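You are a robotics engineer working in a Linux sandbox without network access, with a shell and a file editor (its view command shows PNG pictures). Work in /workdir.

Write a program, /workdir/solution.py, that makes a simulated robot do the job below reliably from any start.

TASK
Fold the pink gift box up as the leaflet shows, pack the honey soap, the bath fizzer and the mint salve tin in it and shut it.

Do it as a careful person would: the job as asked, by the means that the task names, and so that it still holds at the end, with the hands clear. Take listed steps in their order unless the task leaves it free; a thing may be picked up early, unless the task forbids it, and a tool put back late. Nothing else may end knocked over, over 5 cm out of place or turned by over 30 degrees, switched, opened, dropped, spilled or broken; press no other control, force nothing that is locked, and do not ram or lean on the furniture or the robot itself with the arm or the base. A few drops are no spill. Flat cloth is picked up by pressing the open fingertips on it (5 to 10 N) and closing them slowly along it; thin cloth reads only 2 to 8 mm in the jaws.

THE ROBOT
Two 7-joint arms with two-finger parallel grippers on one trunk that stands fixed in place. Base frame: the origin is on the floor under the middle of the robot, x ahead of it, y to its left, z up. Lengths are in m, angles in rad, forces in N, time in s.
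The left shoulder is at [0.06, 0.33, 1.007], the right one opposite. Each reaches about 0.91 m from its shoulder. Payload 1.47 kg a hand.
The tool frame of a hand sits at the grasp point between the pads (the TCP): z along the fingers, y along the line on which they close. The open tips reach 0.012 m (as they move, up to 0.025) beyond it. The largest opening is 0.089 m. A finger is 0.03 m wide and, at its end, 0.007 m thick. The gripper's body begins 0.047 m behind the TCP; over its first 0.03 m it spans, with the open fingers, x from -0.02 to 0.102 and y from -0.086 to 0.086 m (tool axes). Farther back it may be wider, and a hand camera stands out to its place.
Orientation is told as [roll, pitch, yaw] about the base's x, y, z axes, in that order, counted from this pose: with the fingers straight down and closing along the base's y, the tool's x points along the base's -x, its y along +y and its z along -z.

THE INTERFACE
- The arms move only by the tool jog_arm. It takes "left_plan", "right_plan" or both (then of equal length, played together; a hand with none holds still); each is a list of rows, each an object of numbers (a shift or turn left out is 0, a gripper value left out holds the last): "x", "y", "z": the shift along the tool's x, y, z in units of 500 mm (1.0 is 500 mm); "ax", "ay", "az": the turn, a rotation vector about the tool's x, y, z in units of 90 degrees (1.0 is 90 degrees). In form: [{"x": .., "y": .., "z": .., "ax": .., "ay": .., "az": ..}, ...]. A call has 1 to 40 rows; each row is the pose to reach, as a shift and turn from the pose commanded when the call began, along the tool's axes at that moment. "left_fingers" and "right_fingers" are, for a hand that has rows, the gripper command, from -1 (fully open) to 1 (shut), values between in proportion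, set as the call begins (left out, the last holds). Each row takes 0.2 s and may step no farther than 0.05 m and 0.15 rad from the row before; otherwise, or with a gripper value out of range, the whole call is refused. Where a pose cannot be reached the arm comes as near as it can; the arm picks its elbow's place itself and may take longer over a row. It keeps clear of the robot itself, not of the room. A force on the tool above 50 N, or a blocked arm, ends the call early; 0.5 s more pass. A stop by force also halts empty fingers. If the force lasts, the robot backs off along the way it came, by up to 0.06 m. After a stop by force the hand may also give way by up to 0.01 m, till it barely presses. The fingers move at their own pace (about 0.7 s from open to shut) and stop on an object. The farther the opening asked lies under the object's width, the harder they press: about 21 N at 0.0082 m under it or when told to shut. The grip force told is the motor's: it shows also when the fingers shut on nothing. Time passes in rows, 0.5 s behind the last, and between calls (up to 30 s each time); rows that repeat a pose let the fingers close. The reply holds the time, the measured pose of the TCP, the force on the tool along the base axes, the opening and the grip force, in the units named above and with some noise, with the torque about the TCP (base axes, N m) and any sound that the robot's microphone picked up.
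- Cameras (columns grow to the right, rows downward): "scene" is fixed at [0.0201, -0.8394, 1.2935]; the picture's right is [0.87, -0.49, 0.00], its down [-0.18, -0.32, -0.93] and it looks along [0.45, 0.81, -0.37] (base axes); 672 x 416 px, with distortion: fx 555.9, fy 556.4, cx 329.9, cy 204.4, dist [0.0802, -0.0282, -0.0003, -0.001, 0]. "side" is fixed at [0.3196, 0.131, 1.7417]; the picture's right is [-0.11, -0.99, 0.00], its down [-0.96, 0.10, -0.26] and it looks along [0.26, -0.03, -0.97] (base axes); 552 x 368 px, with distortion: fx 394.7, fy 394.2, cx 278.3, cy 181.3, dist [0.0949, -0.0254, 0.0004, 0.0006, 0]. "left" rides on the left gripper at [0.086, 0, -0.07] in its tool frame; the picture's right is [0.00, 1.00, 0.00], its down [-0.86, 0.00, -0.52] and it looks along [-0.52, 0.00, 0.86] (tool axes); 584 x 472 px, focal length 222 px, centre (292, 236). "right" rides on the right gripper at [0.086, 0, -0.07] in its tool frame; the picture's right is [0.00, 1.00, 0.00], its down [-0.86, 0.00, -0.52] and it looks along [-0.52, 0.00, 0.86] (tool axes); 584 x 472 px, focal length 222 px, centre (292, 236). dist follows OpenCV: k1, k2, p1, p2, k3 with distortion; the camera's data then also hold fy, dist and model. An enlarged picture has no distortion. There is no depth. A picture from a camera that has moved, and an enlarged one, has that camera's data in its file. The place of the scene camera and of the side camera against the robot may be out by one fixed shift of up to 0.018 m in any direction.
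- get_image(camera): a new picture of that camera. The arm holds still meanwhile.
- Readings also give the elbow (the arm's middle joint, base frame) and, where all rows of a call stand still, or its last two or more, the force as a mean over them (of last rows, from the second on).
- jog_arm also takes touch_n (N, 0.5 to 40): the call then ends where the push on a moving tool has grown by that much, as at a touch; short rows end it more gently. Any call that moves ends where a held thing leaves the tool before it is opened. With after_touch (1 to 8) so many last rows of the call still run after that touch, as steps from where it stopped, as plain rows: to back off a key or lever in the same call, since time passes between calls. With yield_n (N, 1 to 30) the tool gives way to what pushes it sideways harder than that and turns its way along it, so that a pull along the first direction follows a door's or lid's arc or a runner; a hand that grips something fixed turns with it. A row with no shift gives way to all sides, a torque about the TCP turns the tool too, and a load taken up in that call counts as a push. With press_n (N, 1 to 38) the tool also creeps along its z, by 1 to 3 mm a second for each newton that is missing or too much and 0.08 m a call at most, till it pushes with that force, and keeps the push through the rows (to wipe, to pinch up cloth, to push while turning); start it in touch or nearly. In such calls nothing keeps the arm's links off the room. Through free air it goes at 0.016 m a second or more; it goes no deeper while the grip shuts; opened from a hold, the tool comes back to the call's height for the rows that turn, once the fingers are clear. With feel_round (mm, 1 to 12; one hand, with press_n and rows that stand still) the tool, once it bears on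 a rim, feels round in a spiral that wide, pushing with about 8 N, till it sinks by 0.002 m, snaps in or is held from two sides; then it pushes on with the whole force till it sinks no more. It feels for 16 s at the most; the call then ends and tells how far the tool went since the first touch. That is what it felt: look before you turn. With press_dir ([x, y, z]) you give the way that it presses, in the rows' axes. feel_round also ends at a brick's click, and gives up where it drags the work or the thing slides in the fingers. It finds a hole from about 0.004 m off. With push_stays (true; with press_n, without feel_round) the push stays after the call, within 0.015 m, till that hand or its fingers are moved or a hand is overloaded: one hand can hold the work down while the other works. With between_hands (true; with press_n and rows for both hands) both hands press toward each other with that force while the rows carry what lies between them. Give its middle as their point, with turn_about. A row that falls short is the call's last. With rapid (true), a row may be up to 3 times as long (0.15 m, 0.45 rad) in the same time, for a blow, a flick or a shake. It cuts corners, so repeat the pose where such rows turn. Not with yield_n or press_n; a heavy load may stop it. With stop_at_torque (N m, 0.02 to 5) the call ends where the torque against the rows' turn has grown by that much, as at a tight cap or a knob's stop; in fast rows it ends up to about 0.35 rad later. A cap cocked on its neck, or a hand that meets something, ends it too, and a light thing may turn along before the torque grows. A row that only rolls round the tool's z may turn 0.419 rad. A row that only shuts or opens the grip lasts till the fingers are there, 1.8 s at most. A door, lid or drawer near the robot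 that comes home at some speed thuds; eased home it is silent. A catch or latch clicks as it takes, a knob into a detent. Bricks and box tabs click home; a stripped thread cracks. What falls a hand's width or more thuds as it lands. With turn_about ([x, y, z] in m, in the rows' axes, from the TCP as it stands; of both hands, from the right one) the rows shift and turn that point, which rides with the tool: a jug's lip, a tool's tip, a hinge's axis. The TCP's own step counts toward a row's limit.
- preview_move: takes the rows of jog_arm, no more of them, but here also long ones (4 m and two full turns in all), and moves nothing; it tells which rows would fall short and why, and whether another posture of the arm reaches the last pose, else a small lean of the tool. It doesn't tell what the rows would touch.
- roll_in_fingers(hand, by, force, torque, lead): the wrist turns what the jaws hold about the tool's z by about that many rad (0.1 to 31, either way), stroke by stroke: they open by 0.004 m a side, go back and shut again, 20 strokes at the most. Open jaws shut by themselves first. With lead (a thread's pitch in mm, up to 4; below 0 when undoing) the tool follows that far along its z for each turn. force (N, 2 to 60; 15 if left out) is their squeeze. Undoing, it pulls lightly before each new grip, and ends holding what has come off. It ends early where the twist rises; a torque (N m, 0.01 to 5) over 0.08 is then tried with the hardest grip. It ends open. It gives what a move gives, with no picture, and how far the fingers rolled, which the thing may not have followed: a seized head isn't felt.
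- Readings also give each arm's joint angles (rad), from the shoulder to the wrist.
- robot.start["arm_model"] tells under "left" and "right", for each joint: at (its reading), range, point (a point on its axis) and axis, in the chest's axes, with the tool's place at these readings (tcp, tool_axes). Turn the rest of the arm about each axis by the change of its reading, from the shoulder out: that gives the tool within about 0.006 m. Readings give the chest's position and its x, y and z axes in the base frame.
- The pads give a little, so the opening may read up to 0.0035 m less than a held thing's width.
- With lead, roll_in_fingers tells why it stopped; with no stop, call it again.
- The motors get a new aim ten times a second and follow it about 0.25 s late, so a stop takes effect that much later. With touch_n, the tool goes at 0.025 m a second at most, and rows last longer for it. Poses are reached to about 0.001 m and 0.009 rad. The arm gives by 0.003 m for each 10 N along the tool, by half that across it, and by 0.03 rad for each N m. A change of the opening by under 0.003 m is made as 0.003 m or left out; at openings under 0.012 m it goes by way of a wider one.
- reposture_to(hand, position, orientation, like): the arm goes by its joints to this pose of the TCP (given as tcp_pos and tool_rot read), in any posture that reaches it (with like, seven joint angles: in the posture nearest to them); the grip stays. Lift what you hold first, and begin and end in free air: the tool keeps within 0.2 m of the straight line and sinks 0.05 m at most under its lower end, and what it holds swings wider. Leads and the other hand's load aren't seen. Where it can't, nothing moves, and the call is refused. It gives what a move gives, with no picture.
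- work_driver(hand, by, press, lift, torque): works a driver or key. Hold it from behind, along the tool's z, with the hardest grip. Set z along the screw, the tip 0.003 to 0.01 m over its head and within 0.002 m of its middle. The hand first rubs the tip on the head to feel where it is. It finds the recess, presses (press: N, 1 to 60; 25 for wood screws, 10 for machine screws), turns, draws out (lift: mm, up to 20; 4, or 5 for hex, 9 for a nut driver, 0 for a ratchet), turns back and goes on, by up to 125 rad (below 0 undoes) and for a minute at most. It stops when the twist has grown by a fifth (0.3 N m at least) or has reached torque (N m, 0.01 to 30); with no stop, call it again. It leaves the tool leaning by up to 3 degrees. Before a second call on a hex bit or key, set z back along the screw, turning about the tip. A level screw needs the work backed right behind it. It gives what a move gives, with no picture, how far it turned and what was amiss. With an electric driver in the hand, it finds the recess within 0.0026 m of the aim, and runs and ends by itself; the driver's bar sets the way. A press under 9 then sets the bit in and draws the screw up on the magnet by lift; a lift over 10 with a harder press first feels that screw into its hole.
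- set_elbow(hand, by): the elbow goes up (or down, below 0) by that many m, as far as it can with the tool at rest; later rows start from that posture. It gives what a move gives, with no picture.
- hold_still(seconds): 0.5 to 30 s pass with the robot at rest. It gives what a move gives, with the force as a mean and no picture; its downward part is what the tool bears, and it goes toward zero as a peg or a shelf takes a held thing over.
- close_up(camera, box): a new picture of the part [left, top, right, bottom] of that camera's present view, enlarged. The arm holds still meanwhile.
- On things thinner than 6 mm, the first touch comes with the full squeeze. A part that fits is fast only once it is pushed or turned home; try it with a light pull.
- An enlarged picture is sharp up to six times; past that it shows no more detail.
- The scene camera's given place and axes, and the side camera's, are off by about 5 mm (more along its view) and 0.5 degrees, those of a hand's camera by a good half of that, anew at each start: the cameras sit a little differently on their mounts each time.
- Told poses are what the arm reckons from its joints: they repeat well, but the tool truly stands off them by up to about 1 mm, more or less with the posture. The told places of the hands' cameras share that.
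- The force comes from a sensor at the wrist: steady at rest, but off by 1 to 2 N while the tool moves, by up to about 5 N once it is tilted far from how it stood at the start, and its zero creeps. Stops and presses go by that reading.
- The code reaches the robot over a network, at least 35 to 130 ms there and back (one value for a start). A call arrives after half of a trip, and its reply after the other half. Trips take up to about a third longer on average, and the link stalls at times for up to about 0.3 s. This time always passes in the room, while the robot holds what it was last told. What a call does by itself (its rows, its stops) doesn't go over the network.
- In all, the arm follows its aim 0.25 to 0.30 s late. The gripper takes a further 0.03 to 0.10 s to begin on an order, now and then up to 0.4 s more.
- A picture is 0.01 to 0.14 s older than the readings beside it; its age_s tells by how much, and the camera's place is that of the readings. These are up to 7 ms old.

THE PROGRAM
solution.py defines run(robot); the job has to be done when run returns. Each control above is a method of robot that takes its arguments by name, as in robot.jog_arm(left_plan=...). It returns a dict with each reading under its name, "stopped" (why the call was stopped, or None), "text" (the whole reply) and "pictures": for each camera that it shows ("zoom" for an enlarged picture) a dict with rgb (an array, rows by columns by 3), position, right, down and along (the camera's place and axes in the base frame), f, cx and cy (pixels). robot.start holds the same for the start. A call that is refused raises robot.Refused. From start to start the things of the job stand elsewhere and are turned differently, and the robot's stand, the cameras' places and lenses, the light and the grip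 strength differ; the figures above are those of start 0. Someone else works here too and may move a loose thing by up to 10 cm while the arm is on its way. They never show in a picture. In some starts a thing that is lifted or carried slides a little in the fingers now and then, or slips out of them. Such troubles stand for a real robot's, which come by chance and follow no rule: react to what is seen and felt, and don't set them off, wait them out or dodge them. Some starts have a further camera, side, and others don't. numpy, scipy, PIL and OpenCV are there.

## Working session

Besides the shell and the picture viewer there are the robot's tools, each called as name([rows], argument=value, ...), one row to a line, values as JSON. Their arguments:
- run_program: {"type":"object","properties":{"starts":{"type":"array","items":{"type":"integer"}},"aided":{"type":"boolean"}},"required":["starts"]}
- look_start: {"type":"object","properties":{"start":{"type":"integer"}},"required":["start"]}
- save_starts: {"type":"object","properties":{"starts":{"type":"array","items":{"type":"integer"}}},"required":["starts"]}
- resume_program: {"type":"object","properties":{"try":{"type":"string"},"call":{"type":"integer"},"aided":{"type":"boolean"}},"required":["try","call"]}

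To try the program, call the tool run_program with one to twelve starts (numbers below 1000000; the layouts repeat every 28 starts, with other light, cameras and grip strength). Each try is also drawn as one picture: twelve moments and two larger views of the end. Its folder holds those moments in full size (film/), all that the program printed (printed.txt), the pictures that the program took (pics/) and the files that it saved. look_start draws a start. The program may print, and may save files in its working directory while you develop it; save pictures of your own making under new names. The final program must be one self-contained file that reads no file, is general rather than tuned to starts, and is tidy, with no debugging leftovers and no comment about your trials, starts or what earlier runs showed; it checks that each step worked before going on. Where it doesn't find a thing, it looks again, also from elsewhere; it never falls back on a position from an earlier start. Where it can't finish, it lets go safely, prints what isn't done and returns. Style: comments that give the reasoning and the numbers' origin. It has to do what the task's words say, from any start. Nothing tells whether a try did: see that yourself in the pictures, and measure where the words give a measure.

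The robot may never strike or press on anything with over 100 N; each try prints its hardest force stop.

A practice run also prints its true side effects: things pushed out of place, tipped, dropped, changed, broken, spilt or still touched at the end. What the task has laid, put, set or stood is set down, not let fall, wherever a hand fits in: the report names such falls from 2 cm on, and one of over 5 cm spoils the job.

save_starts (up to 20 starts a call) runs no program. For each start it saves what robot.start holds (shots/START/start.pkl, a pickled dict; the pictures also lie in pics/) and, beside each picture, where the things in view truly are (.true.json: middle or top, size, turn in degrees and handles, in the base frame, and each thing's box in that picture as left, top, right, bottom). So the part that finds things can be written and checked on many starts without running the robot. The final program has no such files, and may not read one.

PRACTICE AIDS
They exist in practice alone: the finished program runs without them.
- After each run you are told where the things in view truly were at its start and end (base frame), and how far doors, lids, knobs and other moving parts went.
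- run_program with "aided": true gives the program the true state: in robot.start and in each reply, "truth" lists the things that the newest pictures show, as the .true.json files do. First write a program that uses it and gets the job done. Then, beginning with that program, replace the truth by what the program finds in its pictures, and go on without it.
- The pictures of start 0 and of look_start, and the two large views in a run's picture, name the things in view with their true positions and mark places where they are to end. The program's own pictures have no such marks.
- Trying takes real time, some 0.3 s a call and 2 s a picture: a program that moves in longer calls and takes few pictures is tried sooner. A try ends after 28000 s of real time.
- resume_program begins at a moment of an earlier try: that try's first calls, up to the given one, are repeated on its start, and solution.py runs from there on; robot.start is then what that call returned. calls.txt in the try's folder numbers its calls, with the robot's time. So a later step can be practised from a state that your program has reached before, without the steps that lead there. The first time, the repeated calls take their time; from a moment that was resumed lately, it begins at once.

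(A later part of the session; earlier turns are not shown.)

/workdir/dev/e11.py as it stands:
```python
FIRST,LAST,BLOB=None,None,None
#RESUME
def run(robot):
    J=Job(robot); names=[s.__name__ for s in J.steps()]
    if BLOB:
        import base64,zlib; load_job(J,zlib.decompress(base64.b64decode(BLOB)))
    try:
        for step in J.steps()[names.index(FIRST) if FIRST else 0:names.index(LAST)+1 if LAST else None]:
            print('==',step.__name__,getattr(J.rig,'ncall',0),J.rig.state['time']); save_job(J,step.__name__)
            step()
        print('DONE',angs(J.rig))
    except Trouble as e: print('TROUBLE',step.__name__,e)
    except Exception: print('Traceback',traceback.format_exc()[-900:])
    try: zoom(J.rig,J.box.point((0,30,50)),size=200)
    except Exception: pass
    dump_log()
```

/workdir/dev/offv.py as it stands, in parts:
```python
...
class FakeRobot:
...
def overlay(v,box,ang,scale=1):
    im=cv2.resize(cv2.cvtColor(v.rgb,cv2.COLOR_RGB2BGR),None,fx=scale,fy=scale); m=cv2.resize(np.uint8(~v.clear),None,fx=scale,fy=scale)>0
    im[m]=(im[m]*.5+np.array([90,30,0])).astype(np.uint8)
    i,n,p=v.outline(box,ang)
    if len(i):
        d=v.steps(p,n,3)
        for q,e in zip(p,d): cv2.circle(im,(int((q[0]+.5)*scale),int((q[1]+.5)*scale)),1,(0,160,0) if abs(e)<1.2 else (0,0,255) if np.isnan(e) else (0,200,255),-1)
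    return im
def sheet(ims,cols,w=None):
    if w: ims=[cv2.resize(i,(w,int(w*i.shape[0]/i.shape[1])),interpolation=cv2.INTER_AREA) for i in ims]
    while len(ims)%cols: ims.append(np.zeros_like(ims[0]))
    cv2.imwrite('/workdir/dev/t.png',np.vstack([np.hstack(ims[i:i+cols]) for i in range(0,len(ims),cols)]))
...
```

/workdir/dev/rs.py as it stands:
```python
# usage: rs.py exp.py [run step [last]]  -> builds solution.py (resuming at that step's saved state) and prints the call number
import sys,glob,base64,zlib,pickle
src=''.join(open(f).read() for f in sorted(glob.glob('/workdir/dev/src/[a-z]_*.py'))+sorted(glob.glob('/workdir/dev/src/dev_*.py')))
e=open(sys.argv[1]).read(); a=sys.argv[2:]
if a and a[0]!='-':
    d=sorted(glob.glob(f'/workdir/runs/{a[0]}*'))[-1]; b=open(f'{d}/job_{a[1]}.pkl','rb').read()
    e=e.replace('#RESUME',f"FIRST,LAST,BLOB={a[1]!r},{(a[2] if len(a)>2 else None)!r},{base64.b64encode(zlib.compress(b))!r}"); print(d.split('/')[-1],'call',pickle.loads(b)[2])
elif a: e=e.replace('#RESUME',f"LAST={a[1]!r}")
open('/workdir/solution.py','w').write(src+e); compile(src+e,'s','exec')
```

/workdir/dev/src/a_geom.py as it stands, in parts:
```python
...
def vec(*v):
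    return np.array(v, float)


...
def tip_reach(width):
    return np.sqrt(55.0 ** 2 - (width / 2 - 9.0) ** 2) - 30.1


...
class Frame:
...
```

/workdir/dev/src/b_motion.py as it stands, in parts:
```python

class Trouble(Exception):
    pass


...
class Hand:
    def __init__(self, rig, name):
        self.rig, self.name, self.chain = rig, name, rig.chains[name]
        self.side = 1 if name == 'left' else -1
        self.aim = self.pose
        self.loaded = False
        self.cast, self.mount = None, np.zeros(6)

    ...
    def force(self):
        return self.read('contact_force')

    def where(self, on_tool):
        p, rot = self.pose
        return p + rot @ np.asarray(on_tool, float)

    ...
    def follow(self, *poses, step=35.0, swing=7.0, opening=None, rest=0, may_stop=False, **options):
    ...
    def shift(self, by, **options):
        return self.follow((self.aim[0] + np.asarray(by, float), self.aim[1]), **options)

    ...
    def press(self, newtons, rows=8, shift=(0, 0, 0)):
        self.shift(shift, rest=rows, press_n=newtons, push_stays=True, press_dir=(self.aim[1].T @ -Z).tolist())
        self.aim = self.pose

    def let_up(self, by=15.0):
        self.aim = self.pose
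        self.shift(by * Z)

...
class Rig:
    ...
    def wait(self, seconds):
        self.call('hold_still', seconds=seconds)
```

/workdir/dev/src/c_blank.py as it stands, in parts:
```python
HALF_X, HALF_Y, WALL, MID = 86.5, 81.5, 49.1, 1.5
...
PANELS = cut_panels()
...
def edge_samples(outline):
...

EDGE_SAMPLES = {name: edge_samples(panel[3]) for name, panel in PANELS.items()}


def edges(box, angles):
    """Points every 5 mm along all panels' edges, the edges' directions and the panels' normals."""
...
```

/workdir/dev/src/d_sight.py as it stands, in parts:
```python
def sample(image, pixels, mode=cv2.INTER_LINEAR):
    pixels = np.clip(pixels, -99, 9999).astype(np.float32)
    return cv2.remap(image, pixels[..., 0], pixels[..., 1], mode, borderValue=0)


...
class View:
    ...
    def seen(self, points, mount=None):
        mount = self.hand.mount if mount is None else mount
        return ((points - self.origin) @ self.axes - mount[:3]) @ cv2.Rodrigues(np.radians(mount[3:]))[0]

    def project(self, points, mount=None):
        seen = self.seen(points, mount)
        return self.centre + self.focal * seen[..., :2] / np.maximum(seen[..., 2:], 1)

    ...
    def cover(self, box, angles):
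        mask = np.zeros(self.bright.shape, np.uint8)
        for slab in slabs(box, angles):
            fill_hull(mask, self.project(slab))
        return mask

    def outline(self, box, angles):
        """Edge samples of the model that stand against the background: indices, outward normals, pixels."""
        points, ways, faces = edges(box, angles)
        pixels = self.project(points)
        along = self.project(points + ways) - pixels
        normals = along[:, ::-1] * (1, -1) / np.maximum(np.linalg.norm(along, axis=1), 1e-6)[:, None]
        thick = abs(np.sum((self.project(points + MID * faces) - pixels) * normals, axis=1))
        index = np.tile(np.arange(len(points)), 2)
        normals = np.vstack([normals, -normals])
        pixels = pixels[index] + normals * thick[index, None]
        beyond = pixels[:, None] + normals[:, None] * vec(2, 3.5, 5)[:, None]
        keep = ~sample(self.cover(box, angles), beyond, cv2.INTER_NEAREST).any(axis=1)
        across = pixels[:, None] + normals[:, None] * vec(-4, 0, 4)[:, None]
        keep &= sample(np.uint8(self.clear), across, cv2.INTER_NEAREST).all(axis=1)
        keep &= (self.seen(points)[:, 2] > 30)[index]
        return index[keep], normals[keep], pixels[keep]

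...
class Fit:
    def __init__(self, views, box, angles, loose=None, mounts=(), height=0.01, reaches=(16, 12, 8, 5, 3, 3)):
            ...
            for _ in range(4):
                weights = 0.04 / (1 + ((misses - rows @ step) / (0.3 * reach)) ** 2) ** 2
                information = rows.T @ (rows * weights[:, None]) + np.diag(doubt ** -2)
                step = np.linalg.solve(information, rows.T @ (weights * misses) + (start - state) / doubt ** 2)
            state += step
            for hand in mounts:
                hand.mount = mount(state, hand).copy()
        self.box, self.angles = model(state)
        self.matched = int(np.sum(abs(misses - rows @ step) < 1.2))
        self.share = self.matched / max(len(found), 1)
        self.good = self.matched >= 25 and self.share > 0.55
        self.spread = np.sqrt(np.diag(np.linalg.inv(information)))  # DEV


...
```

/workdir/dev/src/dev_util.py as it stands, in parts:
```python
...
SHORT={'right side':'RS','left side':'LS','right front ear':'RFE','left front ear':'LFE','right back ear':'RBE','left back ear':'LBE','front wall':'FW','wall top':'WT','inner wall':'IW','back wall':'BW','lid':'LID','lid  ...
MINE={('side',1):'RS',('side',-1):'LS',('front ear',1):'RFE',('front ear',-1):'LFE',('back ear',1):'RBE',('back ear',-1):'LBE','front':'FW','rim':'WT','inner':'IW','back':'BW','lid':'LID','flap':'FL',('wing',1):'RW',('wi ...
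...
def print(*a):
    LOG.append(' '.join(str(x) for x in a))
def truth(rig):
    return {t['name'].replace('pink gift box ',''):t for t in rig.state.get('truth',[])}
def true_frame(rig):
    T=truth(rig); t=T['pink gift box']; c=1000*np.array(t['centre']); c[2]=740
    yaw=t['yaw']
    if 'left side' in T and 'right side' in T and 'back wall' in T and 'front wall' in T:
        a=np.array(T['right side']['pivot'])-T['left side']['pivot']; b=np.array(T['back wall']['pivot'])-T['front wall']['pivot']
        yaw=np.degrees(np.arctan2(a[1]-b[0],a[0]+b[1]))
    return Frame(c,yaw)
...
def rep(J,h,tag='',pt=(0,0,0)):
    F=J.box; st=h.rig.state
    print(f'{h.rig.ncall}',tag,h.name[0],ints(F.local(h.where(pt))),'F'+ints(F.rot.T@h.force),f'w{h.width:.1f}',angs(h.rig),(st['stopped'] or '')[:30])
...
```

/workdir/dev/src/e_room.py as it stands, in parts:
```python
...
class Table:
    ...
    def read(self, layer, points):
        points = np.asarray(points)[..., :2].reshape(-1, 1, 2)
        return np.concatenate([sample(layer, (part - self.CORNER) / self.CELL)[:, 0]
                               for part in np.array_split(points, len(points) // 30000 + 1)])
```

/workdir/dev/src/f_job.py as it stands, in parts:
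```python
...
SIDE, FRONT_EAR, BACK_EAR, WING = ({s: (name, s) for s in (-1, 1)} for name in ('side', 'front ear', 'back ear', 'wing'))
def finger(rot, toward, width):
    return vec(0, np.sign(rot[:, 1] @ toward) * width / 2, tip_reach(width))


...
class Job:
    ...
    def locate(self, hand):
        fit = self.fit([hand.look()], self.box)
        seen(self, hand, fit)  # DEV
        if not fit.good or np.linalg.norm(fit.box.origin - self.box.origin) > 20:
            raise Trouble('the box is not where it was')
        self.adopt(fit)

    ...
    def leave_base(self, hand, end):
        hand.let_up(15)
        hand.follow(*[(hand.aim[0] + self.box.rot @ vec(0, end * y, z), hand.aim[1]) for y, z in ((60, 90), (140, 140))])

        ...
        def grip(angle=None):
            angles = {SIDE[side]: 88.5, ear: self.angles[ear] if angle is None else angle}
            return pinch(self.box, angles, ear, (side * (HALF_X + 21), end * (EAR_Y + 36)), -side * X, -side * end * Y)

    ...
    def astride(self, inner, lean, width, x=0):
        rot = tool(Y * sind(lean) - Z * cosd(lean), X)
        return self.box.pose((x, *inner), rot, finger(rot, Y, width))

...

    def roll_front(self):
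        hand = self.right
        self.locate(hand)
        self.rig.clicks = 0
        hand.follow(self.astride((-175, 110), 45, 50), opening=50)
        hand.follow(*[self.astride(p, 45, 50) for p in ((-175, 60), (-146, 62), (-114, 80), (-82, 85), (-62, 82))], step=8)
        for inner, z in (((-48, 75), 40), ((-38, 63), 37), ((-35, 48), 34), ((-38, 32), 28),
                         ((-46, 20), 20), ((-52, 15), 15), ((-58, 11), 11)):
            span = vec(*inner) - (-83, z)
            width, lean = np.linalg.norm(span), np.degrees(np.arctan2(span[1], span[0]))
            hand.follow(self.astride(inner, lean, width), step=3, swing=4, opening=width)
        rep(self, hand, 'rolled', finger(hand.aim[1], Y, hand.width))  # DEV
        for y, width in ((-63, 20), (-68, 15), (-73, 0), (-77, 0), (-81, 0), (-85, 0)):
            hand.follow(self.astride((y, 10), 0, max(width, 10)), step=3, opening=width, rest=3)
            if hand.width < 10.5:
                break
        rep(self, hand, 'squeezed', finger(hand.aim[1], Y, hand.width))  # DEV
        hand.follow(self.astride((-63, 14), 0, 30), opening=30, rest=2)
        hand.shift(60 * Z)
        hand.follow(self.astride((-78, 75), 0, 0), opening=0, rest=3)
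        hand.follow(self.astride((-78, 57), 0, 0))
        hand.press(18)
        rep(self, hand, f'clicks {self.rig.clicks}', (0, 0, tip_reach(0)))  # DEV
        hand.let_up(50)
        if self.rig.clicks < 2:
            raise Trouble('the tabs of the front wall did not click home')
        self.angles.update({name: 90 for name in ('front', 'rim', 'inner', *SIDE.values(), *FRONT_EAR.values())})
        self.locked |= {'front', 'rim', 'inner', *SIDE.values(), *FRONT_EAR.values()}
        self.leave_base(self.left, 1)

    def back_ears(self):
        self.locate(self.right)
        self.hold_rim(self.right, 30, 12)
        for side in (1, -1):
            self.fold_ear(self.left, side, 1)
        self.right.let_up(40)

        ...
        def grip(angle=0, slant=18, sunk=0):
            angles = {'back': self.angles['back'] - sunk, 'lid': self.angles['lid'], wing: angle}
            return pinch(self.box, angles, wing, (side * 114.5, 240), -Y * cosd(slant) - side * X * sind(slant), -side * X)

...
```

```bash
cd /workdir
python3 - <<'E'
p='dev/src/f_job.py'; s=open(p).read()
a=s.index('    def roll_front(self):'); b=s.index('    def back_ears(self):')
s=s[:a]+'''    def roll_over(self, hand):
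        def spread(*steps):
            for inner, outer in steps:
                span = vec(*inner) - outer
                width, lean = np.linalg.norm(span), np.degrees(np.arctan2(span[1], span[0]))
                hand.follow(self.astride(inner, lean, width), step=3, swing=4, opening=width)
            rep(self, hand, 'rolled', finger(hand.aim[1], Y, hand.width))  # DEV

        hand.follow(self.astride((-175, 110), 45, 50), opening=50)
        hand.follow(*[self.astride(p, 45, 50) for p in ((-175, 60), (-146, 62), (-114, 80))], step=8)
        spread(((-92, 74), (-114, 44)), ((-76, 66), (-93, 40)), ((-71, 61), (-84, 37)), ((-68, 56), (-83, 32)),
               ((-66, 51), (-83, 27)), ((-66, 47), (-83, 23)))
        self.rig.wait(8)
        spread(((-58, 50), (-83, 27)), ((-38, 46), (-83, 32)), ((-38, 32), (-83, 28)), ((-46, 20), (-83, 20)),
               ((-52, 15), (-83, 15)), ((-58, 11), (-83, 11)))
        self.rig.wait(4)
        for y, width in ((-63, 20), (-68, 15), (-73, 0), (-77, 0), (-81, 0), (-85, 0)):
            hand.follow(self.astride((y, 10), 0, max(width, 10)), step=3, opening=width, rest=3)
            if hand.width < 10.5:
                break
        rep(self, hand, 'squeezed', finger(hand.aim[1], Y, hand.width))  # DEV
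        hand.press(30)
        rep(self, hand, f'clicks {self.rig.clicks}', finger(hand.aim[1], Y, hand.width))  # DEV
        hand.follow(self.astride((-63, 14), 0, 30), opening=30, rest=2)
        hand.shift(60 * Z)
        hand.follow(self.astride((-78, 75), 0, 0), opening=0, rest=3)
        hand.follow(self.astride((-78, 57), 0, 0))
        hand.press(18)
        rep(self, hand, f'clicks {self.rig.clicks}', (0, 0, tip_reach(0)))  # DEV
        hand.let_up(50)

    def roll_front(self):
        self.rig.clicks = 0
        for attempt in range(3):
            self.locate(self.right)
            self.roll_over(self.right)
            if self.rig.clicks >= 2:
                break
            self.angles.update({'front': 52, 'rim': 48, 'inner': 55})
        else:
            raise Trouble('the tabs of the front wall did not click home')
        self.angles.update({name: 90 for name in ('front', 'rim', 'inner', *SIDE.values(), *FRONT_EAR.values())})
        self.locked |= {'front', 'rim', 'inner', *SIDE.values(), *FRONT_EAR.values()}
        self.leave_base(self.left, 1)

'''+s[b:]
open(p,'w').write(s)
E
python3 dev/rs.py dev/e11.py 043 roll_front
```

```text
043_start8 call 224
```

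resume_program(try="043_start8", call=224, aided=true)

```text
start 8: the program ran to its end; ended at 512 s after 27 calls; force stops 1, the hardest at 54 N; side effects: gift box is still touched; picture: runs/045_start8/film.png
truly, at the start (base frame, m): pink gift box middle [0.537, 0.123, 0.741], turned 12.0 degrees; honey soap middle [0.546, -0.166, 0.75], turned -160.0 degrees; pink gift box inside top [0.537, 0.124, 0.743], turned 12.0 degrees; bath fizzer middle [0.775, -0.144, 0.75], turned -23.0 degrees; mint salve tin middle [0.762, -0.037, 0.749], turned -95.0 degrees; pink gift box left side middle [0.428, 0.1, 0.741], turned to 0.0 degrees (shut 90.0, open 0.0); pink gift box left back ear middle [0.407, 0.203, 0.741], turned to 0.0 degrees (shut 90.0, open 0.0); pink gift box left front ear middle [0.45, -0.005, 0.741], turned to -0.0 degrees (shut 90.0, open 0.0); pink gift box back wall middle [0.515, 0.227, 0.741], turned to -0.0 degrees (shut 90.0, open 0.0); pink gift box left lid wing middle [0.395, 0.308, 0.741], turned to 0.0 degrees (shut 90.0, open 0.0); pink gift box inner wall middle [0.57, -0.036, 0.741], turned to 0.0 degrees (shut 90.0, open 0.0); pink gift box wall top middle [0.564, -0.009, 0.741], turned to -0.0 degrees (shut 90.0, open 0.0); pink gift box front wall middle [0.559, 0.019, 0.741], turned to -0.0 degrees (shut 90.0, open 0.0); pink gift box lid middle [0.495, 0.325, 0.741], turned to 0.0 degrees (shut 90.0, open 0.0); pink gift box right side middle [0.646, 0.145, 0.741], turned to 0.0 degrees (shut 90.0, open 0.0); pink gift box right back ear middle [0.624, 0.249, 0.741], turned to 0.0 degrees (shut 90.0, open 0.0)
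truly, at the end (base frame, m): pink gift box middle [0.519, 0.104, 0.741], turned 0.0 degrees; honey soap middle [0.544, -0.201, 0.75], turned -135.0 degrees; pink gift box inside top [0.519, 0.106, 0.743], turned 0.0 degrees; bath fizzer middle [0.775, -0.144, 0.75], turned -23.0 degrees; mint salve tin middle [0.762, -0.037, 0.749], turned -95.0 degrees; pink gift box inner wall middle [0.519, 0.029, 0.767], turned to 98.3 degrees (shut 90.0, open 0.0); pink gift box front wall middle [0.519, 0.022, 0.766], turned to 89.5 degrees (shut 90.0, open 0.0); pink gift box wall top middle [0.519, 0.025, 0.791], turned to 80.7 degrees (shut 90.0, open 0.0); pink gift box left front ear middle [0.461, 0.026, 0.766], turned to 89.6 degrees (shut 90.0, open 0.0); pink gift box right front ear middle [0.576, 0.025, 0.766], turned to 89.6 degrees (shut 90.0, open 0.0); pink gift box back wall middle [0.52, 0.21, 0.742], turned to 0.0 degrees (shut 90.0, open 0.0); pink gift box left side middle [0.433, 0.104, 0.766], turned to 89.5 degrees (shut 90.0, open 0.0); pink gift box right side middle [0.606, 0.103, 0.766], turned to 89.7 degrees (shut 90.0, open 0.0); pink gift box left back ear middle [0.428, 0.21, 0.766], turned to -10.9 degrees (shut 90.0, open 0.0); pink gift box right back ear middle [0.612, 0.208, 0.766], turned to -12.2 degrees (shut 90.0, open 0.0); pink gift box lid middle [0.521, 0.311, 0.742], turned to -0.0 degrees (shut 90.0, open 0.0)
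truly, parts that move: pink gift box left side turns from 90 (shut) to 0 (open) degrees: 0 at the start, 0 to 90 on the way, 89.5 at the end; pink gift box left back ear turns from 90 (shut) to 0 (open) degrees: 0 at the start, -10.9 to 0 on the way, -10.9 at the end; pink gift box left front ear turns from 90 (shut) to 0 (open) degrees: -0 at the start, -0 to 90.4 on the way, 89.6 at the end; pink gift box back wall turns from 90 (shut) to 0 (open) degrees: -0 at the start, -0 to -0 on the way, 0 at the end; pink gift box left lid wing turns from 90 (shut) to 0 (open) degrees: 0 at the start, 0 to 0 on the way, 0 at the end; pink gift box inner wall turns from 90 (shut) to 0 (open) degrees: 0 at the start, 0 to 108.9 on the way, 98.3 at the end; pink gift box wall top turns from 90 (shut) to 0 (open) degrees: -0 at the start, -0 to 97 on the way, 80.7 at the end; pink gift box front wall turns from 90 (shut) to 0 (open) degrees: -0 at the start, -0 to 90.5 on the way, 89.5 at the end
TROUBLE roll_front the right hand was stopped (stopped in row 3 (right hand): the force on the tool passed its limit at 54 N (the readings are from after the stop); the commanded pose is now the measu
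```

```bash
cd /workdir && cut -c1-400 runs/045_start8/log.txt; ls runs/045_start8 runs/045_start8/pics; grep -rn "push_stays\|stays" runs/045_start8/*.txt | head -3
```

```text
== roll_front 224 461.2
225 see1 r 84 0.66 err -0.2,-0.5,-0.4 LS~92(88) RS~92(88) WT~27(13) IW~9(19)
ALARM stopped in row 3 (right hand): the held thing left the tool;
234 rolled r 2,-64,54 F-1,-4,12 w31.7 RS=88 LS=88 RFE=90 LFE=90 RBE=-12 LBE=-11 FW=90 WT=59 IW=38 box=519,107,741,0,0 
ALARM stopped in row 2 (right hand): the held thing left the tool;
242 rolled r 1,-59,15 F-3,-2,6 w23.9 RS=90 LS=90 FW=90 WT=97 IW=61 
247 squeezed r 1,-74,15 F-1,3,6 w9.1 WT=71 IW=109 box=519,106,741,0,0 
248 clicks 2 r 1,-74,14 F-13,-6,30 w9.6 WT=80 IW=100 
STOP time: 511.6
left_tcp_pos: [0.5191, 0.1518, 0.7607]
left_tool_rot: [0.01, -0.572, -1.573]
left_contact_force: [0.7, -0.2, 4.0]
left_mean force: [-1.25, 2.08, 33.9]
left_moment: [0.16, 0.25, -0.07]
left_width: 0.0892
left_grasp_force: 1.2
left_joint angles: [0.106, 0.428, 0.11, 2.201, 0.99, 0.627, 0.9 [ 0.8  0.6 -0.2  1.8  0.2  0.8  0.6]
TROUBLE roll_front the right hand was stopped (stopped in row 3 (right hand): the force on the tool passed its limit at 54 N (the readings are from after the stop); the commanded pose is now the measured one)
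runs/045_start8:
calls.txt
f001.pkl
film
film.png
job_roll_front.pkl
log.txt
pics
printed.txt
solution.py
v001.pkl

runs/045_start8/pics:
268_right.json
268_right.png
294_scene.json
294_scene.png
295_zoom.json
295_zoom.png
```

```bash
cd /workdir
python3 - <<'E'
p='dev/src/b_motion.py'; s=open(p).read()
s=s.replace('''        self.aim = self.pose
        self.shift(by * Z)
''','''        self.shift((by + GIVE * max(self.force[2], 0)) * Z)
        self.aim = self.pose
''').replace('''class Trouble(Exception):''','''GIVE = 0.6


class Trouble(Exception):''')
open(p,'w').write(s)
p='dev/src/f_job.py'; s=open(p).read()
s=s.replace('''        hand.follow(self.astride((-63, 14), 0, 30), opening=30, rest=2)
        hand.shift(60 * Z)
''','''        hand.let_up(0)
        hand.grip(30)
        hand.let_up(60)
''')
open(p,'w').write(s)
E
python3 dev/rs.py dev/e11.py 043 roll_front
```

```text
043_start8 call 224
```

resume_program(try="043_start8", call=224, aided=true)

```text
start 8: the program ran to its end; ended at 593 s after 64 calls; force stops 0; side effects: none; picture: runs/046_start8/film.png
truly, at the start (base frame, m): pink gift box middle [0.537, 0.123, 0.741], turned 12.0 degrees; honey soap middle [0.546, -0.166, 0.75], turned -160.0 degrees; pink gift box inside top [0.537, 0.124, 0.743], turned 12.0 degrees; bath fizzer middle [0.775, -0.144, 0.75], turned -23.0 degrees; mint salve tin middle [0.762, -0.037, 0.749], turned -95.0 degrees; pink gift box left side middle [0.428, 0.1, 0.741], turned to 0.0 degrees (shut 90.0, open 0.0); pink gift box left back ear middle [0.407, 0.203, 0.741], turned to 0.0 degrees (shut 90.0, open 0.0); pink gift box left front ear middle [0.45, -0.005, 0.741], turned to -0.0 degrees (shut 90.0, open 0.0); pink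 gift box back wall middle [0.515, 0.227, 0.741], turned to -0.0 degrees (shut 90.0, open 0.0); pink gift box left lid wing middle [0.395, 0.308, 0.741], turned to 0.0 degrees (shut 90.0, open 0.0); pink gift box inner wall middle [0.57, -0.036, 0.741], turned to 0.0 degrees (shut 90.0, open 0.0); pink gift box wall top middle [0.564, -0.009, 0.741], turned to -0.0 degrees (shut 90.0, open 0.0); pink gift box front wall middle [0.559, 0.019, 0.741], turned to -0.0 degrees (shut 90.0, open 0.0); pink gift box lid middle [0.495, 0.325, 0.741], turned to 0.0 degrees (shut 90.0, open 0.0); pink gift box right side middle [0.646, 0.145, 0.741], turned to 0.0 degrees (shut 90.0, open 0.0); pink gift box right back ear middle [0.624, 0.249, 0.741], turned to 0.0 degrees (shut 90.0, open 0.0)
truly, at the end (base frame, m): pink gift box middle [0.519, 0.109, 0.742], turned -1.0 degrees; honey soap middle [0.544, -0.201, 0.75], turned -135.0 degrees; pink gift box inside top [0.519, 0.111, 0.743], turned -1.0 degrees; bath fizzer middle [0.775, -0.144, 0.75], turned -23.0 degrees; mint salve tin middle [0.762, -0.037, 0.749], turned -95.0 degrees; pink gift box wall top middle [0.518, 0.031, 0.791], turned to 88.6 degrees (shut 90.0, open 0.0); pink gift box inner wall middle [0.518, 0.034, 0.767], turned to 90.6 degrees (shut 90.0, open 0.0); pink gift box front wall middle [0.518, 0.027, 0.766], turned to 89.4 degrees (shut 90.0, open 0.0); pink gift box right front ear middle [0.575, 0.03, 0.766], turned to 89.6 degrees (shut 90.0, open 0.0); pink gift box left front ear middle [0.46, 0.032, 0.766], turned to 89.6 degrees (shut 90.0, open 0.0); pink gift box right side middle [0.606, 0.108, 0.766], turned to 89.1 degrees (shut 90.0, open 0.0); pink gift box left side middle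 [0.432, 0.111, 0.766], turned to 89.1 degrees (shut 90.0, open 0.0); pink gift box right back ear middle [0.579, 0.188, 0.766], turned to 87.6 degrees (shut 90.0, open 0.0); pink gift box left back ear middle [0.461, 0.19, 0.766], turned to 86.7 degrees (shut 90.0, open 0.0); pink gift box back wall middle [0.52, 0.215, 0.742], turned to -0.1 degrees (shut 90.0, open 0.0); pink gift box lid flap middle [0.524, 0.413, 0.742], turned to 0.0 degrees (shut 90.0, open 0.0)
truly, parts that move: pink gift box left side turns from 90 (shut) to 0 (open) degrees: 0 at the start, 0 to 90 on the way, 89.1 at the end; pink gift box left back ear turns from 90 (shut) to 0 (open) degrees: 0 at the start, -10.9 to 145.7 on the way, 86.7 at the end; pink gift box left front ear turns from 90 (shut) to 0 (open) degrees: -0 at the start, -0 to 92.2 on the way, 89.6 at the end; pink gift box back wall turns from 90 (shut) to 0 (open) degrees: -0 at the start, -0.6 to -0 on the way, -0.1 at the end; pink gift box left lid wing turns from 90 (shut) to 0 (open) degrees: 0 at the start, 0 to 0 on the way, 0 at the end; pink gift box inner wall turns from 90 (shut) to 0 (open) degrees: 0 at the start, 0 to 109.5 on the way, 90.6 at the end; pink gift box wall top turns from 90 (shut) to 0 (open) degrees: -0 at the start, -0 to 97.6 on the way, 88.6 at the end; pink gift box front wall turns from 90 (shut) to 0 (open) degrees: -0 at the start, -0 to 90.6 on the way, 89.4 at the end
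TROUBLE back_wall the box is not where it was
```

```bash
cd /workdir && cut -c1-300 runs/046_start8/log.txt; cat dev/offv.py dev/o6.py; ls runs/046_start8
```

```text
== roll_front 224 461.2
225 see1 r 88 0.66 err -0.2,-0.5,-0.4 LS~92(88) RS~92(88) WT~27(13) IW~9(19)
ALARM stopped in row 3 (right hand): the held thing left the tool;
234 rolled r 2,-65,55 F-2,-6,13 w33.5 RS=88 LS=88 RFE=90 LFE=90 RBE=-12 LBE=-11 FW=89 WT=59 IW=42 box=519,107,741,0,0 
ALARM stopped in row 4 (right hand): the held thing left the tool;
242 rolled r 1,-58,15 F-1,-2,6 w24.7 RS=90 LS=90 FW=90 WT=98 IW=59 
248 squeezed r 1,-74,15 F3,9,3 w9.6 WT=71 IW=110 box=519,106,741,0,0 
249 clicks 2 r 1,-74,13 F-9,-0,30 w9.6 WT=80 IW=100 
255 clicks 2 r 0,-76,53 F-8,-4,18 w0.0 WT=88 IW=91 box=519,105,741,-1,0 
== back_ears 258 522.2
259 see2 r 81 0.80 err 3.5,0.2,0.6 
261 rim r 31,-76,55 F-4,-2,12 w0.0  box=517,106,741,0,0 
264 see3 l 113 0.77 err 3.9,-1.1,1.0 
266 pinch l 95,114,47 F0,1,-0 w2.9 RBE=-10 box=518,107,742,-1,0 
268 twisted l 67,48,47 F1,0,0 w3.1 RS=89 RBE=147 box=519,108,742,-1,0 
271 free l 53,80,123 F1,-0,-0 w23.9 RBE=88 box=520,108,742,-1,0 
274 see4 l 163 0.81 err 0.3,1.0,0.6 
276 pinch l -95,113,47 F2,-0,-0 w2.9 LS=89 box=519,108,742,-1,0 
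278 twisted l -68,49,47 F1,1,-0 w2.9 LBE=146 box=519,109,742,-1,0 
281 free l -54,80,123 F1,-0,-0 w23.9 LBE=87 
== back_wall 282 586.9
286 see5 r 67 0.52 err -1.9,0.7,-0.4 
TROUBLE back_wall the box is not where it was
exec(open('/workdir/dev/off.py').read())
import time
class FakeRobot:
    def __init__(s,st): s.start=st
def views_of(files,rig=None):
    out=[]
    for f in files:
        tag,h,pic,st=pickle.load(open(f,'rb'))
        if rig is None: rig=Rig(FakeRobot(st))
        rig.state=dict(st); v=View(getattr(rig,h),pic); v.rgb=pic['rgb']; v.tag=tag; v.state=dict(st); out.append(v)
    return rig,out
def overlay(v,box,ang,scale=1):
    im=cv2.resize(cv2.cvtColor(v.rgb,cv2.COLOR_RGB2BGR),None,fx=scale,fy=scale); m=cv2.resize(np.uint8(~v.clear),None,fx=scale,fy=scale)>0
    im[m]=(im[m]*.5+np.array([90,30,0])).astype(np.uint8)
    i,n,p=v.outline(box,ang)
    if len(i):
        d=v.steps(p,n,3)
        for q,e in zip(p,d): cv2.circle(im,(int((q[0]+.5)*scale),int((q[1]+.5)*scale)),1,(0,160,0) if abs(e)<1.2 else (0,0,255) if np.isnan(e) else (0,200,255),-1)
    return im
def sheet(ims,cols,w=None):
    if w: ims=[cv2.resize(i,(w,int(w*i.shape[0]/i.shape[1])),interpolation=cv2.INTER_AREA) for i in ims]
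    while len(ims)%cols: ims.append(np.zeros_like(ims[0]))
    cv2.imwrite('/workdir/dev/t.png',np.vstack([np.hstack(ims[i:i+cols]) for i in range(0,len(ims),cols)]))
def err(a,b): return np.r_[a.origin-b.origin,(a.yaw-b.yaw+180)%360-180]
exec(open('/workdir/dev/offv.py').read().replace("class FakeRobot","print=_print\nclass FakeRobot"))
ims=[]
for s in (7,22,13,6):
    rig,V=views_of(sorted(glob.glob(f'runs/042_start{s}/v00[1-4].pkl'))); T=true_frame(rig)
    J=Job(FakeRobot(V[0].state)); J.box=Frame(T.origin,(T.yaw+100)%360-100)
    for g in J.goods: g.frame=g.find(V,740)
    t=time.time(); J.table=Table(V,J.box,J.goods)
    try: p,l,h,e=J.first_lift(); fr=between(J.box,p)+between(p,J.twist_place); print(s,J.table.edge,p.origin,l.name,e,len(fr),[J.choose_grasp(g) for g in J.goods],round(time.time()-t,1))
    except Trouble as e: print(s,e,J.table.edge,J.right.can_take(J.holding(-1,40)),J.left.can_take(J.side_grip(-1,1,90))); fr=[J.box]
    im=np.dstack([np.clip(J.table.to_obstacle*4,0,255),np.clip(J.table.to_rim*4,0,255),255*J.table.painted([s for f in fr for s in slabs(f,{})]+[g.solid(g.frame)[0] for g in J.goods])]).astype(np.uint8)
    ims.append(np.ascontiguousarray(im.transpose(1,0,2)[::-1,::-1]))
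sheet(ims,4)
calls.txt
f001.pkl
f002.pkl
f003.pkl
f004.pkl
f005.pkl
film
film.png
job_back_ears.pkl
job_back_wall.pkl
job_roll_front.pkl
log.txt
pics
printed.txt
solution.py
v001.pkl
v002.pkl
v003.pkl
v004.pkl
v005.pkl
```

```bash
cd /workdir && cat > dev/ov.py <<'E'
# ov.py cols width run:idx ...   overlay of saved fits
import sys
exec(open('/workdir/dev/offv.py').read().replace("class FakeRobot","print=_print\nclass FakeRobot"))
def load(spec):
    r,i=spec.split(':'); d=sorted(glob.glob(f'/workdir/runs/{r}*'))[-1]
    o,yaw,ang,mount,cast,po,pyaw,pang,locked=pickle.load(open(f'{d}/f{int(i):03d}.pkl','rb'))
    tag,h,pic,st=pickle.load(open(f'{d}/v{int(i):03d}.pkl','rb'))
    rig=Rig(FakeRobot(st)); hand=getattr(rig,h); hand.mount,hand.cast=mount,cast
    v=View(hand,pic); v.rgb=pic['rgb']; v.fit=Frame(o,yaw),ang; v.prior=Frame(po,pyaw),pang; v.locked=locked; v.rig=rig; v.spec=spec
    return v
if sys.argv[0].endswith('ov.py'):
    ims=[]
    for s in sys.argv[3:]:
        v=load(s); im=overlay(v,*v.fit); cv2.putText(im,s,(5,20),0,.7,(0,255,255),2); ims.append(im)
    sheet(ims,int(sys.argv[1]),int(sys.argv[2]))
E
python3 dev/ov.py 3 500 046:1 046:2 046:3 046:4 046:5 043:24 043:26 043:7 043:23 && echo ok
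```

```text
ok
```

View /workdir/dev/t.png

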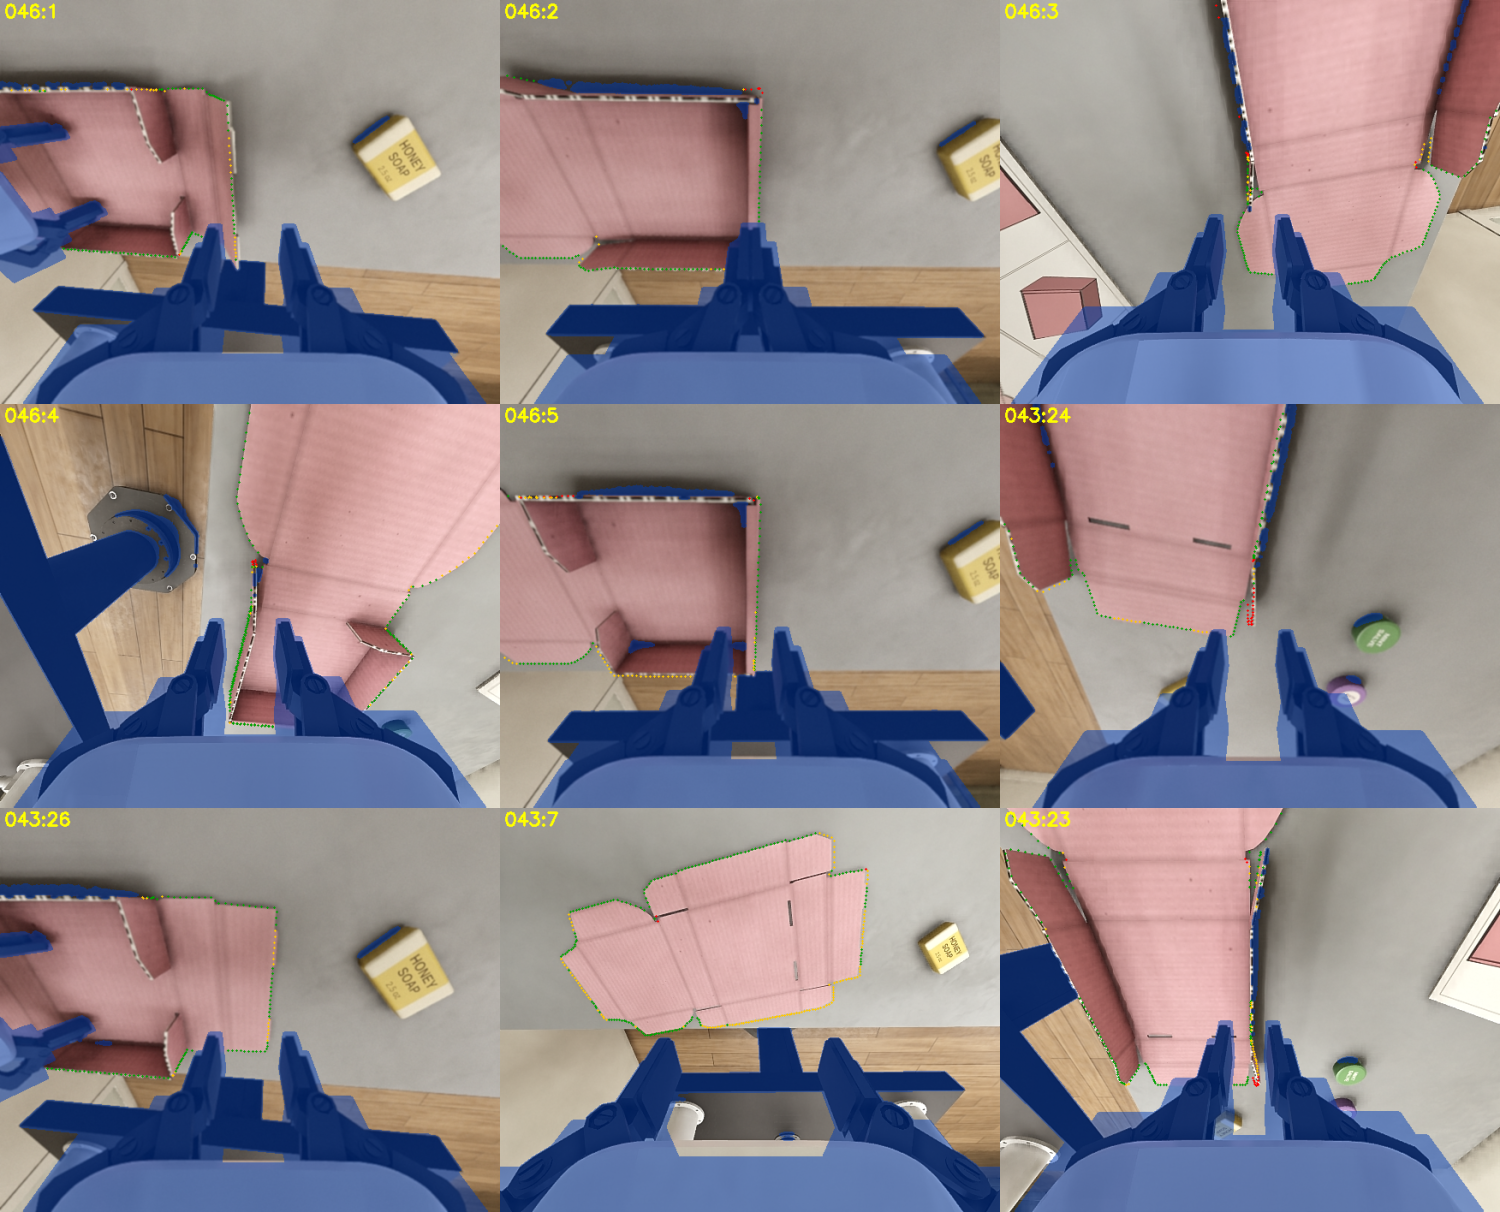

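```bash
cd /workdir && python3 - <<'E'
p='dev/src/c_blank.py'; s=open(p).read()
s=s.replace('''EDGE_SAMPLES = {name: edge_samples(panel[3]) for name, panel in PANELS.items()}
''','''EDGE_SAMPLES = {name: edge_samples(panel[3]) for name, panel in PANELS.items()}
IS_CUT = np.array([sum(cv2.pointPolygonTest(np.float32(panel[3]), (x, y), True) > -0.2 for panel in PANELS.values()) == 1
                   for samples in EDGE_SAMPLES.values() for x, y, _ in samples[:, 0]])
''')
open(p,'w').write(s)
p='dev/src/d_sight.py'; s=open(p).read()
a=s.index("        thick = abs(np.sum((self.project(points + MID"); b=s.index("        across = pixels[:, None]")
s=s[:a]+'''        front = points + MID * faces * np.sign(np.sum(faces * (self.eye - points), axis=1))[:, None]
        index = np.tile(np.arange(len(points)), 2)
        normals = np.vstack([normals, -normals])
        to_front = np.sum((self.project(front) - pixels)[index] * normals, axis=1)[:, None]
        beyond = pixels[index, None] + normals[:, None] * (abs(to_front) + vec(2, 3.5, 5))[..., None]
        keep = ~sample(self.cover(box, angles), beyond, cv2.INTER_NEAREST).any(axis=1)
        pixels = pixels[index] + normals * np.where(IS_CUT[index, None], to_front, abs(to_front))
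'''+s[b:]
s=s.replace("abs(misses - rows @ step) < 1.2))","abs(misses - rows @ step) < 2))")
open(p,'w').write(s)
E
cat > dev/o8.py <<'E'
import sys
exec(open('/workdir/dev/ov.py').read())
specs=[]
for a in sys.argv[1:]:
    if ':' in a: specs.append(a)
    else: specs+=[f"{a}:{int(f[-7:-4])}" for f in sorted(glob.glob(f'/workdir/runs/{a}*/f*.pkl'))]
for s in specs:
    v=load(s); b,ang=v.prior
    if not ang: continue
    fit=Fit([v],b,ang,{n:4 for n in ang if n not in v.locked}); T=truth(v.rig)
    tr={SHORT[n]:T[n]['now'] for n in SHORT if n in T}
    print(s,v.hand.name[0],fit.matched,f'{fit.share:.2f}',err(fit.box,true_frame(v.rig))[[0,1,3]],'was',err(v.fit[0],true_frame(v.rig))[[0,1,3]],fit.spread[[0,1,3]],' '.join(f"{MINE[n]}~{a:.0f}({tr[MINE[n]]:.0f})" for n,a in fit.angles.items() if MINE[n] in tr and abs(a-tr[MINE[n]])>2))
E
python3 dev/o8.py 043 046
```

```text
043:20 l 143 0.97 [ 0.8 -0.7  0.6] was [ 1.1 -0.6  0.6] [0.9 1.4 0.4] 
043:21 l 176 0.98 [ 0.7 -1.2  0.4] was [ 0.9 -1.3  0.5] [0.8 1.1 0.3] 
043:22 l 108 0.96 [-0.  -1.5  0.1] was [ 0.  -1.5  0.2] [0.6 1.1 0.4] 
043:23 l 133 0.83 [ 0.1 -1.7  0.2] was [-0.  -1.9  0.2] [1.1 1.  0.3] 
043:24 r 78 0.59 [ 1.3  0.6 -0.3] was [ 0.9  0.6 -0.1] [2.1 1.5 0.8] LS~90(87)
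043:25 r 160 0.81 [ 0.5 -0.1  0. ] was [0.3 0.1 0.1] [0.8 0.8 0.4] LS~91(87) RS~90(88)
043:26 r 101 0.86 [-0.1  0.7 -0.1] was [ 0.5  0.5 -0.4] [1.6 0.9 0.7] LS~90(88) RS~92(88)
043:27 r 105 0.89 [-1.7 -0.5  0.3] was [-1.4  0.   0.1] [1.  2.6 0.5] LS~92(88) RS~92(88) WT~26(13) IW~8(19)
046:1 r 121 0.83 [-1.4 -0.5  0.2] was [-0.2 -0.5 -0.4] [1.1 2.6 0.6] LS~91(88) RS~91(88) WT~26(13) IW~8(19)
046:2 r 95 0.97 [ 0.5  0.6 -0. ] was [3.5 0.2 0.6] [1.2 0.8 0.5] 
046:3 l 119 0.79 [ 0.7 -1.   0.3] was [ 3.9 -1.1  1. ] [1.  1.3 0.4] 
046:4 l 183 0.91 [0.7 0.8 0.6] was [0.3 1.  0.6] [0.8 1.2 0.3] 
046:5 r 101 0.75 [-0.6  0.6 -0.3] was [-1.9  0.7 -0.4] [1.1 0.6 0.4] 
```

```bash
cd /workdir && python3 - <<'E'
p='dev/src/d_sight.py'; s=open(p).read()
a=s.index("        beyond = pixels[index, None]"); b=s.index("        keep &= (self.seen(points)")
s=s[:a]+'''        cover = self.cover(box, angles)

        def along_normal(mask, offsets):
            return sample(np.uint8(mask), pixels[index, None] + normals[:, None] * offsets[..., None], cv2.INTER_NEAREST)

        edge = np.where(IS_CUT[index, None], to_front, abs(to_front))
        keep = ~along_normal(cover, abs(to_front) + vec(2, 3.5, 5)).any(axis=1)
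        keep &= along_normal(cover, edge - vec(2, 4)).all(axis=1) & along_normal(self.clear, edge + vec(-4, 0, 4)).all(axis=1)
'''+s[b:]
s=s.replace("return index[keep], normals[keep], pixels[keep]","return index[keep], normals[keep], (pixels[index] + normals * edge)[keep]")
open(p,'w').write(s)
E
python3 dev/o8.py 043 046
cat > dev/o9.py <<'E'
import sys
exec(open('/workdir/dev/o8.py').read().split("for s in specs")[0])
rng=np.random.default_rng(0)
for s in specs:
    v=load(s); b,ang=v.prior; T=v.fit[0]
    if not ang: continue
    out=[]
    for r in (6,6,12,12,20,20,30,30,50,50,80):
        a=rng.uniform(0,6.3); p=Frame(T.origin+r*vec(np.cos(a),np.sin(a),0),T.yaw+rng.normal()*r/6)
        fit=Fit([v],p,ang,{n:4 for n in ang if n not in v.locked}); e=np.linalg.norm(fit.box.origin-T.origin)
        out.append(f"{r}:{e:.0f}/{fit.share:.2f}/{fit.matched}" if e>2.5 else f'{r}:ok')
    print(s,' '.join(out))
E
python3 dev/o9.py 043 046
```

```text
043:20 l 141 0.97 [ 0.8 -0.7  0.6] was [ 1.1 -0.6  0.6] [0.9 1.4 0.4] 
043:21 l 176 0.98 [ 0.7 -1.2  0.4] was [ 0.9 -1.3  0.5] [0.8 1.1 0.3] 
043:22 l 108 0.96 [-0.  -1.5  0.1] was [ 0.  -1.5  0.2] [0.6 1.1 0.4] 
043:23 l 127 0.87 [ 0.1 -1.7  0.2] was [-0.  -1.9  0.2] [1.1 1.  0.3] 
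043:24 r 78 0.69 [ 1.3  0.6 -0.3] was [ 0.9  0.6 -0.1] [2.1 1.5 0.8] LS~90(87)
043:25 r 160 0.83 [ 0.5 -0.1  0. ] was [0.3 0.1 0.1] [0.8 0.8 0.4] LS~91(87) RS~90(88)
043:26 r 101 0.86 [-0.1  0.7 -0.1] was [ 0.5  0.5 -0.4] [1.6 0.9 0.7] LS~90(88) RS~92(88)
043:27 r 105 0.89 [-1.7 -0.5  0.3] was [-1.4  0.   0.1] [1.  2.6 0.5] LS~92(88) RS~92(88) WT~26(13) IW~8(19)
046:1 r 121 0.83 [-1.4 -0.5  0.2] was [-0.2 -0.5 -0.4] [1.1 2.6 0.6] LS~91(88) RS~91(88) WT~26(13) IW~8(19)
046:2 r 95 0.97 [ 0.5  0.6 -0. ] was [3.5 0.2 0.6] [1.2 0.8 0.5] 
046:3 l 120 0.79 [ 0.7 -1.   0.3] was [ 3.9 -1.1  1. ] [1.  1.3 0.4] 
046:4 l 182 0.93 [0.7 0.8 0.6] was [0.3 1.  0.6] [0.8 1.2 0.3] 
046:5 r 101 0.75 [-0.6  0.6 -0.3] was [-1.9  0.7 -0.4] [1.1 0.6 0.4] 
043:20 6:ok 6:ok 12:ok 12:ok 20:ok 20:ok 30:3/0.90/131 30:30/0.56/85 50:36/0.48/77 50:47/0.46/59 80:80/0.00/0
043:21 6:ok 6:ok 12:ok 12:ok 20:ok 20:ok 30:ok 30:16/0.18/33 50:41/0.16/25 50:50/0.00/0 80:80/0.00/0
043:22 6:ok 6:ok 12:ok 12:ok 20:ok 20:ok 30:ok 30:29/0.65/53 50:54/0.11/7 50:52/0.03/4 80:82/0.01/1
043:23 6:ok 6:ok 12:ok 12:ok 20:ok 20:ok 30:30/0.15/23 30:33/0.19/36 50:45/0.11/16 50:44/0.09/13 80:75/0.22/40
043:24 6:ok 6:ok 12:ok 12:ok 20:ok 20:ok 30:36/0.10/10 30:29/0.03/3 50:48/0.12/10 50:44/0.13/12 80:80/0.00/0
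043:25 6:ok 6:ok 12:ok 12:ok 20:ok 20:ok 30:ok 30:31/0.42/79 50:50/0.00/0 50:50/0.01/1 80:80/0.00/0
043:26 6:ok 6:ok 12:ok 12:ok 20:ok 20:ok 30:3/0.80/105 30:29/0.11/15 50:47/0.04/6 50:49/0.11/14 80:80/0.00/0
043:27 6:ok 6:ok 12:ok 12:ok 20:ok 20:ok 30:32/0.08/16 30:ok 50:53/0.05/12 50:56/0.13/27 80:79/0.07/6
046:1 6:ok 6:ok 12:ok 12:ok 20:5/0.69/103 20:ok 30:28/0.17/22 30:29/0.22/25 50:49/0.04/5 50:51/0.09/7 80:80/0.13/13
046:2 6:3/0.96/94 6:3/1.00/97 12:3/1.00/96 12:3/1.00/95 20:3/0.91/93 20:10/0.40/53 30:27/0.33/42 30:28/0.17/22 50:49/0.01/2 50:49/0.01/2 80:80/0.00/0
046:3 6:3/0.77/117 6:3/0.79/119 12:3/0.77/116 12:3/0.79/119 20:3/0.79/119 20:3/0.78/117 30:6/0.77/116 30:35/0.01/1 50:50/0.03/5 50:7/0.87/122 80:80/0.01/1
046:4 6:ok 6:ok 12:ok 12:ok 20:ok 20:ok 30:30/0.19/25 30:ok 50:45/0.07/11 50:47/0.12/20 80:76/0.06/11
046:5 6:4/0.62/91 6:4/0.64/94 12:4/0.61/91 12:ok 20:ok 20:14/0.15/20 30:ok 30:29/0.26/33 50:49/0.18/29 50:48/0.04/5 80:80/0.00/0
```

```bash
cd /workdir && sed -n '1,2p' runs/046_start8/calls.txt; tail -8 runs/046_start8/calls.txt; python3 dev/rs.py dev/e11.py 046 back_wall
```

```text
1 5.2 s reposture_to
2 10.8 s reposture_to
281 585.7 s jog_arm
282 586.9 s jog_arm
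283 588.1 s jog_arm
284 589.7 s reposture_to
285 592.7 s jog_arm
286 592.8 s get_image
287 593.0 s get_image
288 593.0 s close_up
046_start8 call 282
```

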